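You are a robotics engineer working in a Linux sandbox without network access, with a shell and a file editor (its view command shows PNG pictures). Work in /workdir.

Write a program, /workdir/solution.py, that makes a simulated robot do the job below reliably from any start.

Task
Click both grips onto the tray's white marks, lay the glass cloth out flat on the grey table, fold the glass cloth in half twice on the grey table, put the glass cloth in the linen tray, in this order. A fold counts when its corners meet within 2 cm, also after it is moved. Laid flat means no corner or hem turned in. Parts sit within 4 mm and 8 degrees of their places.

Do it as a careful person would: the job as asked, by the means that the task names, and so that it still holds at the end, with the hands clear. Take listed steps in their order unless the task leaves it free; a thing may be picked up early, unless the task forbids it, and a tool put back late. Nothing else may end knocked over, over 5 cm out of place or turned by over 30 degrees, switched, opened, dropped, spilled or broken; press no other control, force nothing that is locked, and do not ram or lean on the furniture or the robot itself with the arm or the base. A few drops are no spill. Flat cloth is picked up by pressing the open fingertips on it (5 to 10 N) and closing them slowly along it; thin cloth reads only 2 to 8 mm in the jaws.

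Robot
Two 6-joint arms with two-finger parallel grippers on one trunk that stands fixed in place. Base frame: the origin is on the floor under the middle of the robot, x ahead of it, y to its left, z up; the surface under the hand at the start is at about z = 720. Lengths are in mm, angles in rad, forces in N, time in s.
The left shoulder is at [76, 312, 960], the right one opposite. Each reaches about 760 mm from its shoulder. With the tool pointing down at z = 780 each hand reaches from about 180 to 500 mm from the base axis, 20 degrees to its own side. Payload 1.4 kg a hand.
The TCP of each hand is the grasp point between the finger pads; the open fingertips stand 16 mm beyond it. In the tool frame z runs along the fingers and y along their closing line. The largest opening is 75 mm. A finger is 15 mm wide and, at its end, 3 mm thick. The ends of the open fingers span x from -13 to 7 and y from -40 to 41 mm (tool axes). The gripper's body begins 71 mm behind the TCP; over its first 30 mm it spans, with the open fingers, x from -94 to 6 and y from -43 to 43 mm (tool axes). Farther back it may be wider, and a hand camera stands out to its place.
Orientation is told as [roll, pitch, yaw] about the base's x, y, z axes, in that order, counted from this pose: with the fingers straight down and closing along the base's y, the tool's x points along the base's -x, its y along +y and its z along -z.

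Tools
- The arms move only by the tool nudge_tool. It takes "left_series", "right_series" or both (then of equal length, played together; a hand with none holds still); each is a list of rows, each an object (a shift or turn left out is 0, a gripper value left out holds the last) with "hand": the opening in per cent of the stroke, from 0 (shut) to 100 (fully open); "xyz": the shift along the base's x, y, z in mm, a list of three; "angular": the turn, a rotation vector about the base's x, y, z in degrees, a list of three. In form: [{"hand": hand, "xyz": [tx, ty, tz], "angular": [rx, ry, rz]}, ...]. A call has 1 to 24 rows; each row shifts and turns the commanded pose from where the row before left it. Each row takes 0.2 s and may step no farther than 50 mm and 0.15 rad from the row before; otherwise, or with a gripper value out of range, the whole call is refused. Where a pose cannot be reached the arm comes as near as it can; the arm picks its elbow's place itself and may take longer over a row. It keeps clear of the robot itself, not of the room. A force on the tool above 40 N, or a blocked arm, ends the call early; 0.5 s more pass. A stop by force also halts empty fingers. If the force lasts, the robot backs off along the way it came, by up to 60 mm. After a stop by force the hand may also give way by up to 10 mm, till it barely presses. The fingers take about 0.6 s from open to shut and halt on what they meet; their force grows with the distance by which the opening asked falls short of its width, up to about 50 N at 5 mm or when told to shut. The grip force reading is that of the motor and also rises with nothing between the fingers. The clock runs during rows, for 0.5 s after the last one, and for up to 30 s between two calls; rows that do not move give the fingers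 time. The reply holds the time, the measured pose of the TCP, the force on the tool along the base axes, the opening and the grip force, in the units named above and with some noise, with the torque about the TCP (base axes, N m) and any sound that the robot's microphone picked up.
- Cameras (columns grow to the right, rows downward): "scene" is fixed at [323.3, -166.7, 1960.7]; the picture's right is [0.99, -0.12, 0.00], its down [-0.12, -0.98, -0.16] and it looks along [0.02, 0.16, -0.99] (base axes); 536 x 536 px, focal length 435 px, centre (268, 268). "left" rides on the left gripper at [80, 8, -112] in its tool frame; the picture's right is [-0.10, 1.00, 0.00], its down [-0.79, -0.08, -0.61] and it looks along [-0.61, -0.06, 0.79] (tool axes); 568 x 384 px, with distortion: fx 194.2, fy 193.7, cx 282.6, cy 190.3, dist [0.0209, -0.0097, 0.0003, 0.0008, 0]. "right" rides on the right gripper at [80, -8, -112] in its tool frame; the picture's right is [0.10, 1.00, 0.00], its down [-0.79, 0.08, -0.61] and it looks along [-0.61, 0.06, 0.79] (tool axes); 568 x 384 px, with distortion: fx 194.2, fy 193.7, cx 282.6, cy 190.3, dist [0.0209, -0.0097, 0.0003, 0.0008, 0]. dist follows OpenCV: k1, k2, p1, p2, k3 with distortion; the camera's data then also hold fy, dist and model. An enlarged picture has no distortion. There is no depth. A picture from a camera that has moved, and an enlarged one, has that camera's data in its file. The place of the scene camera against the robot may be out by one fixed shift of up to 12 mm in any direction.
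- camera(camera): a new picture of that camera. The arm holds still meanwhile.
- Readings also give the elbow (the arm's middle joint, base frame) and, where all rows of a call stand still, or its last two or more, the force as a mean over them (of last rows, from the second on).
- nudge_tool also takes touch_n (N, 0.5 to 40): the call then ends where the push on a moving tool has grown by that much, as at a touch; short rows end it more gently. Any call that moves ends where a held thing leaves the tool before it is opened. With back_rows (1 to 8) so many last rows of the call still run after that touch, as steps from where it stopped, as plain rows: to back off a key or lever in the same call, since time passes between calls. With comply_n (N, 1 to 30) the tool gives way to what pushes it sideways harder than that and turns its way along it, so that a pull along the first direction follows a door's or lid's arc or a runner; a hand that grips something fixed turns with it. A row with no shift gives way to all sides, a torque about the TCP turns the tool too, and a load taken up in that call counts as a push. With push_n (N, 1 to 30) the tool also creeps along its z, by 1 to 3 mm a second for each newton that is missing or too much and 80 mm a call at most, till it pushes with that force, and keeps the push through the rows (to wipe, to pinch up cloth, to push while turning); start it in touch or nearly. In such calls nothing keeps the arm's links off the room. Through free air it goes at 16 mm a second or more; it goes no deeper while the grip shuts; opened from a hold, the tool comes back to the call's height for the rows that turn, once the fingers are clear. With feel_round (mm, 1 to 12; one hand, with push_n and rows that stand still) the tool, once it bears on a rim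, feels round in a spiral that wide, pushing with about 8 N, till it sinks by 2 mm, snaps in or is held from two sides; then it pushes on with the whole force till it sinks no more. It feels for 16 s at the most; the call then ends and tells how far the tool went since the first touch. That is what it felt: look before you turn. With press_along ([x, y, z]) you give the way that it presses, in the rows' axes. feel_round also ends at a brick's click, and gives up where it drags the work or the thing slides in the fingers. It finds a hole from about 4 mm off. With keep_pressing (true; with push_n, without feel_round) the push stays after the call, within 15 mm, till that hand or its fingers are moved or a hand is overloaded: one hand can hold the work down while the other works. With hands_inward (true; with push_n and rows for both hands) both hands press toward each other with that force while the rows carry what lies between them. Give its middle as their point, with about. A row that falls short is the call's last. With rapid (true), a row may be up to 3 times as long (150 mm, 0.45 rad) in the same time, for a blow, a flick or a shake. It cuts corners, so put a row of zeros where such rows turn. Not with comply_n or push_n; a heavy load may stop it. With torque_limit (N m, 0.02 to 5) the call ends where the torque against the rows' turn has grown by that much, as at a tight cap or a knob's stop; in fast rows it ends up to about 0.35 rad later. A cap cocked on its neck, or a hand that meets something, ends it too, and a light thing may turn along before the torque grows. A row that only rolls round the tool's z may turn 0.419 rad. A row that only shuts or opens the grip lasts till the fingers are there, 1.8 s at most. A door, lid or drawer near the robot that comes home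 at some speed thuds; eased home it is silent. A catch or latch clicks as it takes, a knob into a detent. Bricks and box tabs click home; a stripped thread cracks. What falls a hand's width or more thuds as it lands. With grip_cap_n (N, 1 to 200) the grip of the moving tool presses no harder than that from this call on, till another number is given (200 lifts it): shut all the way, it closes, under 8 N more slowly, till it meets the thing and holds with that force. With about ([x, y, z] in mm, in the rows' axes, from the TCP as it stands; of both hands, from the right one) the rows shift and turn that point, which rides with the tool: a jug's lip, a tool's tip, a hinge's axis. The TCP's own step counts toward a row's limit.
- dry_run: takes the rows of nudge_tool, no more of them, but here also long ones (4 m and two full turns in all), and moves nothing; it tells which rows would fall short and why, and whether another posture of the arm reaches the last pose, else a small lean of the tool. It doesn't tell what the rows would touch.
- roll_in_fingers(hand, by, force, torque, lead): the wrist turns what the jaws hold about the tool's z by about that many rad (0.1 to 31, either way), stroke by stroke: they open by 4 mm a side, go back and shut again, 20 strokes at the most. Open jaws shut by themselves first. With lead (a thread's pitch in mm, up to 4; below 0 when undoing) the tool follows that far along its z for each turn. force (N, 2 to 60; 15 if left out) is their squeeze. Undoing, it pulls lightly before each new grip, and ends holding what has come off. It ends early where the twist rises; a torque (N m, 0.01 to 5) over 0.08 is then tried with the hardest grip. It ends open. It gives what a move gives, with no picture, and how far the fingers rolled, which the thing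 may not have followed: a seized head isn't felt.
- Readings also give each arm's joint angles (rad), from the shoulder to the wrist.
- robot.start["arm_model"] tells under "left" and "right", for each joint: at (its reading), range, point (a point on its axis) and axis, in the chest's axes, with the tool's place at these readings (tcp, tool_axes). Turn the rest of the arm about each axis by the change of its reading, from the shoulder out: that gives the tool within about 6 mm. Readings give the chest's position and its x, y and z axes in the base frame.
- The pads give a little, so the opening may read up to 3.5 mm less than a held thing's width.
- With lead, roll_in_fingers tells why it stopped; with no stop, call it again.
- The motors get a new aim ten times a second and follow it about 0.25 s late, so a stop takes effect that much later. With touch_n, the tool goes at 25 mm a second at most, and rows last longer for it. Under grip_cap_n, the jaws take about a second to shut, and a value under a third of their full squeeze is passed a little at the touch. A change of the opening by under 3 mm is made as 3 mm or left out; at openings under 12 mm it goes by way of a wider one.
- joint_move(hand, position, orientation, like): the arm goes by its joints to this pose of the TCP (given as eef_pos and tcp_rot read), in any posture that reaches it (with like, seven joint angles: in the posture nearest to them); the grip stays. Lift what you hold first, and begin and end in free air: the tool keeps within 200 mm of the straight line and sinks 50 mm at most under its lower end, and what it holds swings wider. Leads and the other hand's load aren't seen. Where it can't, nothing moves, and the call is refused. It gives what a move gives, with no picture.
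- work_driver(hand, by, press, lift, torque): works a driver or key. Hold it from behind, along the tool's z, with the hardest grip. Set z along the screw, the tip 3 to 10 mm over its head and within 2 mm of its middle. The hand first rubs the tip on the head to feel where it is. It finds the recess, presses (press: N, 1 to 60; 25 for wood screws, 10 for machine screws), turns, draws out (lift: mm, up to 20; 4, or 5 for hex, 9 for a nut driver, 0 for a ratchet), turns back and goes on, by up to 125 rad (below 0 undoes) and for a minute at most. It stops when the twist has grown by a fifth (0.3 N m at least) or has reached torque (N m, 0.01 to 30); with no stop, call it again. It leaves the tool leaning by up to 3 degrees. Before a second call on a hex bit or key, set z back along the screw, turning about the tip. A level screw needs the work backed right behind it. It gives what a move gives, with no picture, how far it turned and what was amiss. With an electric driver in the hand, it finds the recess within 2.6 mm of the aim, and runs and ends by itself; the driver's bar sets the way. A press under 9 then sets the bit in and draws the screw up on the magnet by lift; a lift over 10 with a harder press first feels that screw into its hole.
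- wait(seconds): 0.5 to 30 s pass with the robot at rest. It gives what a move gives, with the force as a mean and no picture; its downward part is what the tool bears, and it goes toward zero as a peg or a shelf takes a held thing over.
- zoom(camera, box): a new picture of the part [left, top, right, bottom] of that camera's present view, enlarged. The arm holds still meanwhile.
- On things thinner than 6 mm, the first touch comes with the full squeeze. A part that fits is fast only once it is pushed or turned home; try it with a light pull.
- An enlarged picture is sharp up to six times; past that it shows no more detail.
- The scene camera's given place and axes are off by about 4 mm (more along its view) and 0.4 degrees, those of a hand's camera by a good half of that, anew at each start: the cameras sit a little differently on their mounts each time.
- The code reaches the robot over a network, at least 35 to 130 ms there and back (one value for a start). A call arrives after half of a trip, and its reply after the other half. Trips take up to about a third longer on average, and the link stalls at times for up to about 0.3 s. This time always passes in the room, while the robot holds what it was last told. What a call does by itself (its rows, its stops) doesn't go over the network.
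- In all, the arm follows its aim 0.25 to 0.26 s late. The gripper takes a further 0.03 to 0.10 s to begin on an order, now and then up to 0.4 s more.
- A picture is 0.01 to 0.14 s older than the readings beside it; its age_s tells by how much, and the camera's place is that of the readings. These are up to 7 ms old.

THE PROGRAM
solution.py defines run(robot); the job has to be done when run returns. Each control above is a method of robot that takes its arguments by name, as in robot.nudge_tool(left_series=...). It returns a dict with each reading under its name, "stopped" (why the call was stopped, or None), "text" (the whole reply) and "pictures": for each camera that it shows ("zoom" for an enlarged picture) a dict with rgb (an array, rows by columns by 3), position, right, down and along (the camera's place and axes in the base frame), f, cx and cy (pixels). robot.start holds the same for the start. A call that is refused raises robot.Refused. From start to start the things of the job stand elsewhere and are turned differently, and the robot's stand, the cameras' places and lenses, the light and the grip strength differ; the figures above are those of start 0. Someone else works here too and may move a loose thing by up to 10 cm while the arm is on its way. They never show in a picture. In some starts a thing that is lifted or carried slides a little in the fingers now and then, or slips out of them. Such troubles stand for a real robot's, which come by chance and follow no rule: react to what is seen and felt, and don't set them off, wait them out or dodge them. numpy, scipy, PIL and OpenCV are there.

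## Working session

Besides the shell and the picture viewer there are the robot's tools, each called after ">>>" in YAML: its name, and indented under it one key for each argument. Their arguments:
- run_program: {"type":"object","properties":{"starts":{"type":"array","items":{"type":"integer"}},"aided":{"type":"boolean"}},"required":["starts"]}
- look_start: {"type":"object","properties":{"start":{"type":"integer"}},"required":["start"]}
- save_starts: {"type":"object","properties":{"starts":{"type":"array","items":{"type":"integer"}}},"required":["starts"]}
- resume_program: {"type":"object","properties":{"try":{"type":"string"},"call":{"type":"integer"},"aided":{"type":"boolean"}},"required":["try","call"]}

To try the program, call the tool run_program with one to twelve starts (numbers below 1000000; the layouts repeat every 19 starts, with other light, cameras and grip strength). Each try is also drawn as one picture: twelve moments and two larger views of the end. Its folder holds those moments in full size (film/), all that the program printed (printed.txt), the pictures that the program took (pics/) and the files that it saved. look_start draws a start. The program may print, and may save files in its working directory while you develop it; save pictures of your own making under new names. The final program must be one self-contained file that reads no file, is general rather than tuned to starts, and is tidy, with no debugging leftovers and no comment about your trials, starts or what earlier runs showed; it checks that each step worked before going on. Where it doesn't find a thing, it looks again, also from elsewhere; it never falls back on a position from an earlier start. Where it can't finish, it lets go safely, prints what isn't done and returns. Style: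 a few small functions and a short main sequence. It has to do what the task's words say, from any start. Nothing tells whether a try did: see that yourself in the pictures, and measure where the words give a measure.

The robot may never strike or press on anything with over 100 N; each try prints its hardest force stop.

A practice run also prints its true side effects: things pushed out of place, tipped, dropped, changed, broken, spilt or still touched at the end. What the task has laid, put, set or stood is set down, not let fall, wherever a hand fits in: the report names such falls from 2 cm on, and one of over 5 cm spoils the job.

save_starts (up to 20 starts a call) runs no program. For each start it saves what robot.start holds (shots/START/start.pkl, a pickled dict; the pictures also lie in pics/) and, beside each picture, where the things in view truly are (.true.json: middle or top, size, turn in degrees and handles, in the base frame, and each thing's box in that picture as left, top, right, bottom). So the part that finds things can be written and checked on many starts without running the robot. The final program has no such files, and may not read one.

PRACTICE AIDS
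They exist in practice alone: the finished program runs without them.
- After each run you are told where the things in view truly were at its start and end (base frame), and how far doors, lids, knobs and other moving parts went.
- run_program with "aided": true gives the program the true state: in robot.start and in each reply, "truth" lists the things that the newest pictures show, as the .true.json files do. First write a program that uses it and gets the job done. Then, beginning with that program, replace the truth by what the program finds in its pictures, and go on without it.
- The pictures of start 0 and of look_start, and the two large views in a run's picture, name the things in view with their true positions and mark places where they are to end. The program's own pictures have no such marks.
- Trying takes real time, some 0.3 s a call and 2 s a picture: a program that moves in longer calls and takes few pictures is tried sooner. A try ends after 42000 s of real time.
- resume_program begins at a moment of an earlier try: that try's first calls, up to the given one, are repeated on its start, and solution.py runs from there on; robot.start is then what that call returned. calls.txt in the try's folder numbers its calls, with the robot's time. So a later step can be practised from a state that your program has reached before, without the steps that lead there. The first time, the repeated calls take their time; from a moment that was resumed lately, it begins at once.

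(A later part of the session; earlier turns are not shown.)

```bash
cd /workdir && cat src/1_core.py
```

```text
"""Click two grips onto a tray, spread a glass cloth, fold it twice and lay it in the tray.

All places are in the frame of the scene camera's picture. The hand cameras are matched against what
that picture shows, and a running estimate of the arms' joint errors turns such places into commands.
"""
import copy
from collections import namedtuple
from contextlib import suppress
from itertools import product

import cv2
import numpy as np
from scipy import ndimage
from scipy.spatial import cKDTree
from scipy.spatial.transform import Rotation

np.set_printoptions(precision=1, suppress=True, linewidth=170)  # DEV
HANDS = ("left", "right")
UP = np.array([0.0, 0.0, 1.0])
TOOL_DOWN = np.diag([-1.0, 1.0, -1.0])
TABLE = 720.0
TIP = 16.5  # from the TCP down to where the fingertips touch
STROKE = 75.0
TRUNK = 238.0  # how far ahead an upright wrist has to stay to clear the robot
JOINT_STIFFNESS = np.array([70.0, 70.0, 70.0, 8.7, 8.7, 8.7])  # N m per rad

Pose = namedtuple("Pose", "pos rot")
norm = np.linalg.norm


class Trouble(Exception):
    """A step did not go as planned."""


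# ---------------------------------------------------------------- geometry

def unit(vector):
    return np.asarray(vector, float) / (norm(vector) + 1e-12)


def turn(rotation_vector):
    return cv2.Rodrigues(np.asarray(rotation_vector, float))[0]


def turn_between(start, end):
    return Rotation.from_matrix(end @ start.T).as_rotvec()


def heading(degrees):
    return np.array([np.cos(np.radians(degrees)), np.sin(np.radians(degrees)), 0.0])


def bearing(vector):
    return np.degrees(np.arctan2(vector[1], vector[0]))


def wrap(degrees, period=360.0):
    return (degrees + period / 2) % period - period / 2


def at(place, z):
    return np.array([place[0], place[1], z], float)


def raised(pose, height):
    return Pose(pose.pos + height * UP, pose.rot)


def facing(degrees, lean=0.0):
    """The tool with its camera behind it and its fingers leaning toward a bearing; it closes across that."""
    return turn(np.radians(degrees) * UP) @ turn([0.0, -np.radians(lean), 0.0]) @ TOOL_DOWN


def tilted(rot, way, degrees):
    """A tool's orientation with the wrist tipped along a level way."""
    return turn(np.radians(degrees) * np.cross(UP, way)) @ rot


# ---------------------------------------------------------------- the robot

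class Arm:
    """Kinematics of one arm."""

    def __init__(self, model, chest):
        self.real = [i for i, axis in enumerate(model["axis"]) if norm(axis) > 0.5]
        self.home = np.array(model["at"])[self.real]
        self.low, self.high = np.array(model["range"])[self.real].T
        self.points = np.array(model["point"])[self.real] + chest
        self.axes = np.array([unit(model["axis"][i]) for i in self.real])
        self.tool = Pose(np.array(model["tcp"]) + chest, np.array(model["tool_axes"]).T)

    def forward(self, joints):
        """The tool's pose, and its shift and turn per rad of each joint."""
        rot, shift, points, axes = np.eye(3), np.zeros(3), [], []
        for axis, point, angle in zip(self.axes, self.points, joints - self.home):
            points.append(rot @ point + shift)
            axes.append(rot @ axis)
            step = turn(axis * angle)
            shift, rot = shift + rot @ (point - step @ point), rot @ step
        pose = Pose(rot @ self.tool.pos + shift, rot @ self.tool.rot)
        return pose, np.vstack([np.cross(axes, pose.pos - np.array(points)).T, np.array(axes).T])

    def solve(self, pose, margin=0.0):
        """The joint angles that come nearest to a pose, and whether they reach it."""
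        low, high = self.low + margin * np.array([1, 1, 5, 1, 1, 1]), self.high - margin
        scale = np.repeat([1.0, 200.0], 3)
        joints = self.home.copy()
        for _ in range(25):
            now, slopes = self.forward(joints)
            miss, slopes = scale * np.r_[pose.pos - now.pos, turn_between(now.rot, pose.rot)], scale[:, None] * slopes
            if norm(miss) < 0.3:
                return joints, True
            step = np.linalg.solve(slopes.T @ slopes + 30 * np.eye(6), slopes.T @ miss)
            joints = np.clip(joints + step * min(1.0, 0.5 / np.abs(step).max()), low, high)
        return joints, False


class Calibration:
    """A Kalman filter for both arms' joint errors and the scene camera's shift."""

    FIRST = np.radians([0.7, 0.7, 1.0, 2.5, 2.0, 2.5])
    DRIFT = np.radians([0.25, 0.25, 0.35, 0.9, 0.6, 0.6])
    SWUNG = np.radians([0.0, 0.0, 0.0, 3.5, 2.0, 1.0])  # the play in a wrist that has been swung far round

    def __init__(self):
        self.state = np.zeros(15)
        self.spread = np.diag(np.r_[self.FIRST, self.FIRST, 9.0, 9.0, 1.5] ** 2)
        self.posture = {}

    @staticmethod
    def effect(hand, slopes):
        blocks = [slopes * (hand == other) for other in HANDS]
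        return np.hstack(blocks + [np.eye(6, 3)])

    def error(self, hand, slopes):
        return self.effect(hand, slopes) @ self.state

    def doubt(self, hand, joints, slopes):
        """The covariance of the error at a new posture."""
        share = min(1.0, 0.1 + norm(joints - self.posture.get(hand, joints)))
        self.posture[hand] = joints
        own = np.arange(6) + 6 * HANDS.index(hand)
        self.spread[own, own] += share * self.DRIFT ** 2
        effect = self.effect(hand, slopes)
        return effect @ self.spread @ effect.T

    def loosened(self, hand, play):
        """A copy that allows for more play in a hand's joints."""
        other, own = copy.deepcopy(self), np.arange(6) + 6 * HANDS.index(hand)
        other.spread[own, own] += play ** 2
        return other

    def learn(self, hand, slopes, change, before, after):
        gain = self.spread @ self.effect(hand, slopes).T @ np.linalg.inv(before)
        self.state += gain @ change
        self.spread -= gain @ (before - after) @ gain.T


class Rig:
    """The robot with its commanded poses, its latest readings and its calibration."""

    def __init__(self, robot):
        self.robot, self.now = robot, robot.start
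        RIG[:] = [self]; self.robot = Spy(robot, self)  # DEV
        if "left_eef_pos" not in self.now:  # DEV
            self.now = robot.wait(seconds=0.5)  # DEV
        if "scene" not in robot.start["pictures"]:  # DEV
            robot.start["pictures"]["scene"] = robot.camera(camera="scene")["pictures"]["scene"]  # DEV
        self.scene = View(robot.start["pictures"]["scene"])
        self.cast = self.scene.cast * colour_cast(self.scene.sample(grid(at((480, -20), TABLE), (200, 380), step=2)))
        self.arms = {h: Arm(robot.start["arm_model"][h], np.array(self.now["chest position"])) for h in HANDS}
        self.aim = {h: self.read(h) for h in HANDS}
        self.trim = {h: np.zeros(6) for h in HANDS}  # what the joints' sag and friction take from a command just now
        self.jolted = set()  # hands whose command is not known well since a stop
        self.mount = {h: np.zeros(3) for h in HANDS}  # how far each camera sits off its given place, in tool axes
        self.clicks = 0
        self.calibration = Calibration()

    def read(self, hand):
        rot = Rotation.from_euler("xyz", self.now[hand + "_tcp_rot"]).as_matrix() @ TOOL_DOWN
        return Pose(np.array(self.now[hand + "_eef_pos"]), rot)

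    def joints(self, hand):
        return np.array(self.now[hand + "_joint angles"])[self.arms[hand].real]

    def width(self, hand):
        return self.now[hand + "_grip_width"]

    def error(self, hand, joints):
        return self.calibration.error(hand, self.arms[hand].forward(joints)[1])

    def pose(self, hand):
        """Where the tool truly is, as far as is known."""
        read, error = self.read(hand), self.error(hand, self.joints(hand))
        return Pose(read.pos + error[:3], turn(error[3:]) @ read.rot)

    def command(self, hand, pose, load=(0.0, 0.0, 0.0)):
        """The command that brings the tool truly to a pose, also where a load (N) acts on its fingertips."""
        arm = self.arms[hand]
        slopes = arm.forward(arm.solve(pose)[0])[1]
        torques = slopes.T @ np.r_[load, np.cross(-TIP * UP, load)] / 1000
        change = self.trim[hand] - self.calibration.error(hand, slopes) - slopes @ (torques / JOINT_STIFFNESS)
        return Pose(pose.pos + change[:3], turn(change[3:]) @ pose.rot)

    def reaches(self, hand, pose, load=(0.0, 0.0, 0.0)):
        goal = self.command(hand, pose, load)
        overhang = 42 * max(0.0, -goal.rot[0, 0]) + 105 * min(goal.rot[0, 2], 0.55)
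        beside = abs((goal.pos + goal.rot @ (94, 0, -112))[1]) > 520  # the camera is past the trunk's end
        return (beside or goal.pos[0] - overhang > TRUNK) and self.arms[hand].solve(goal, 0.08)[1]

    def play(self, rows, **options):
        """Send rows; a refusal, a stop, a slip or a row that falls short is trouble."""
        for first in range(0, len(next(iter(rows.values()))), 24):
            try:
                self.now = self.robot.nudge_tool(**{h + "_series": r[first:first + 24] for h, r in rows.items()}, **options)
            except self.robot.Refused as refusal:
                self.now = {**self.now, "stopped": f"refused: {refusal}", "text": ""}
            notes(self.now)  # DEV
            self.clicks += any(line.startswith("heard") and ("snap" in line or "click" in line) for line in self.now["text"].splitlines())
            if self.now["stopped"] or "out of reach" in self.now["text"]:
                self.aim.update({h: self.read(h) for h in rows})
                self.jolted.update(rows)
                raise Trouble(self.now["stopped"] or "a place is out of reach")

    def steer(self, paths, step=30.0, openings=(), **options):
        """Play paths of commanded poses, at most step mm a row, with an opening of the jaws for each pose if given."""
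        rows = {h: [] for h in paths}
        for index, goals in enumerate(zip(*paths.values())):
            legs = {h: (goal.pos - self.aim[h].pos, turn_between(self.aim[h].rot, goal.rot)) for h, goal in zip(paths, goals)}
            count = int(max(max(norm(shift) / step, norm(spin) / min(0.14, 0.006 * step)) for shift, spin in legs.values())) + 1
            jaws = {"hand": 100 * openings[index] / STROKE} if len(openings) else {}
            for hand, (shift, spin) in legs.items():
                rows[hand] += [{"xyz": (shift / count).tolist(), "angular": np.degrees(spin / count).tolist(), **jaws}] * count
            self.aim.update(zip(paths, goals))
        self.play(rows, **options)

    def move(self, paths, step=30.0, load=(0.0, 0.0, 0.0), **options):
        """Move hands together through true poses: one pose or a list of them for each."""
        paths = {h: [path] if isinstance(path, Pose) else path for h, path in paths.items()}
        self.steer({h: [self.command(h, pose, load) for pose in path] for h, path in paths.items()}, step, **options)

    def travel(self, goals):
        """Move hands through free air the way that their joints turn, rising or sinking evenly."""
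        paths = {}
        for hand, goal in goals.items():
            arm, start = self.arms[hand], self.pose(hand)
            self.trim[hand] = np.zeros(6)
            if hand in self.jolted:
                self.jolted.remove(hand)
                self.aim[hand] = self.read(hand)
            first, last = arm.solve(start)[0], arm.solve(goal)[0]
            between = {share: arm.forward(first + share * (last - first))[0] for share in (0.25, 0.5, 0.75)}
            rise = (goal.pos - start.pos)[2]
            paths[hand] = [Pose(at(pose.pos, start.pos[2] + share * rise), pose.rot) for share, pose in between.items()] + [goal]
        self.move(paths, step=48)

    def settle(self, goals, within=1.0, tries=4):
        """Go to poses in free air and work off what the soft joints fall short of them."""
        self.move(goals, step=15)
        for _ in range(tries):
            misses = {h: np.r_[goal.pos - self.pose(h).pos, turn_between(self.pose(h).rot, goal.rot)] for h, goal in goals.items()}
            if all(norm(miss[:3]) < within and norm(miss[3:]) < 0.009 * within for miss in misses.values()):
                return
            for hand, miss in misses.items():
                self.trim[hand] += 0.9 * miss
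            self.move(goals)

    def press(self, goals, force):
        """Bear down on what the tools rest on at these poses, without skidding."""
        self.move(goals, step=7, load=force * UP)

    def rests_at(self, hand, goal, fingers=2):
        """Correct the calibration by a tool that rests at a goal's height, and on two fingers at its slope; gives both misses."""
        joints, pose = self.joints(hand), self.pose(hand)
        slopes = self.arms[hand].forward(joints)[1]
        before = self.calibration.doubt(hand, joints, slopes)
        felt = np.array([np.r_[UP, 0, 0, 0], np.r_[0, 0, 0, np.cross(pose.rot[:, 1], UP)]])
        miss = np.array([goal.pos[2] - pose.pos[2], goal.rot[2, 1] - pose.rot[2, 1]])
        gain = before @ felt.T @ np.linalg.inv(felt @ before @ felt.T + np.diag([0.4, 0.002 if fingers == 2 else 1.0]) ** 2)
        self.calibration.learn(hand, slopes, gain @ miss, before, before - gain @ felt @ before)
        return miss

    def unload(self, hands):
        """Take the push off the tools, so that they cannot spring forward."""
        with suppress(Trouble):
            self.steer({h: [raised(self.read(h), 2)] for h in hands}, step=20)

    def jaws(self, hands, *openings, **options):
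        self.play({h: [{"hand": 100 * mm / STROKE} for mm in openings] for h in hands}, **options)

    def look(self, centre, half):
        """The scene camera's enlarged picture of a square on the table."""
        corners = self.scene.pixels([at(centre, TABLE) + 1.2 * half * heading(angle) for angle in range(0, 360, 30)])
        size = np.array(self.scene.image.shape[1::-1])
        span = int(min(np.ptp(corners, axis=0).max(), size.min()))
        left, top = np.clip(corners.mean(0) - span / 2, 0, size - span).astype(int).tolist()
        reply = self.robot.zoom(camera="scene", box=[left, top, left + span, top + span])
        self.truth = reply.get("truth")  # DEV
        return View(reply["pictures"]["zoom"], self.cast)

    def glance(self, hand):
        """A picture of a hand's camera, placed where that camera truly is."""
        view, read = View(self.robot.camera(camera=hand)["pictures"][hand]), self.read(hand)
        view = view.moved(read.pos, np.r_[read.rot @ self.mount[hand], 0, 0, 0])
        return view.moved(read.pos, self.error(hand, self.joints(hand)))

    def sight_fingers(self, hand):
        """Learn how a camera sits on its hand from where it shows the tip of the shut fingers."""
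        self.jaws([hand], 0)
        view, pose, steps = self.glance(hand), self.pose(hand), np.arange(-12, 12.1, 0.25)
        tip, across = pose.pos + pose.rot @ [5.0, 0.0, 15.3], pose.rot[:, 1]
        down = np.cross(unit(tip - view.centre), across)
        light = view.sample(tip + steps[:, None, None] * down + steps[None, :, None] * across).max(-1)
        dark = biggest(light < np.sqrt(np.percentile(light, 2) * np.median(light)))
        top = np.argmax(dark.sum(1) > 8)
        end = dark[top + 6:top + 18]
        print("   fingers", hand, steps[top], (end * steps).sum() / end.sum(), end.sum() / 48)  # DEV
        if abs(steps[top]) < 7 and 3.5 < end.sum() / 48 < 6.5:
            self.mount[hand] -= (steps[top] * down + (end * steps).sum() / end.sum() * across) @ pose.rot

    def locate(self, hand, outline, colour, least=60):
        """Correct the calibration by matching a hand's picture to a known outline; gives the corrected picture."""
        view, pose, joints = self.glance(hand), self.pose(hand), self.joints(hand)
        places, normals = borders(colour(view.image))
        clear = clear_of_fingers(view, pose, self.width(hand), places)
        slopes, (points, tangents) = self.arms[hand].forward(joints)[1], outline(view)

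        def draw(change):
            return drawn(view.moved(pose.pos, change), points, tangents)

        def match(play):
            calibration = self.calibration.loosened(hand, play)
            before = calibration.doubt(hand, joints, slopes)
            change, after, fitted = align(places[clear], normals[clear], draw, before)
            calibration.learn(hand, slopes, change, before, after)
            calibration.dev = (change, after, fitted, clear.sum(), before)  # DEV
            return fitted * (change @ np.linalg.solve(before, change) < 45), change, calibration

        strict, loose = match(0.0), match(2 * Calibration.FIRST)
        fitted, change, calibration = loose if loose[0] > 1.15 * strict[0] else strict
        show_fit(self, hand, view.moved(pose.pos, change), points, *calibration.dev)  # DEV
        if calibration is loose[2]: print("   LOOSE", strict[0], loose[0])  # DEV
        if fitted < least:
            raise Trouble("the hand camera does not see things where they were")
        self.calibration = calibration
        return view.moved(pose.pos, change)


PARKED = {"left": Pose(np.array([170.0, 520.0, 960.0]), facing(30)), "right": Pose(np.array([130.0, -80.0, 1010.0]), facing(75, 14))}
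LOOKOUT = {"right": Pose(np.array([310.0, -170.0, 1055.0]), facing(0, 15)), "left": Pose(np.array([310.0, 290.0, 1055.0]), facing(0, 15))}


def park(rig, hands=HANDS):
    """Take hands up and out of the scene camera's way."""
    poses = {h: rig.pose(h) for h in hands}
    with suppress(Trouble):
        rig.move({h: Pose(at(pose.pos, max(pose.pos[2], 830)), pose.rot) for h, pose in poses.items()}, step=40)
    rig.travel({h: PARKED[h] for h in hands})


def let_go(rig, hands):
    """Open hands where they are, and park them."""
    opening = max(40, *(rig.width(h) for h in hands))
    for _ in range(4):
        rig.unload(hands)
        with suppress(Trouble):
            rig.jaws(hands, opening)
        if min(rig.width(h) for h in hands) > opening - 5:
            break
    park(rig, hands)


def search(rig, find, *args):
    """Let a function find its thing with the scene camera or else with a hand's, from high over the table."""
    for hand, lookout in LOOKOUT.items():
        with suppress(Trouble):
            return find(rig.look, *args)
        print("   SEARCH", find.__name__, hand)  # DEV
        rig.jaws([hand], STROKE)
        rig.travel({hand: lookout})
        view = rig.glance(hand)
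        park(rig, [hand])
        with suppress(Trouble):
            return find(lambda centre, half: view, *args)
    return find(rig.look, *args)
```

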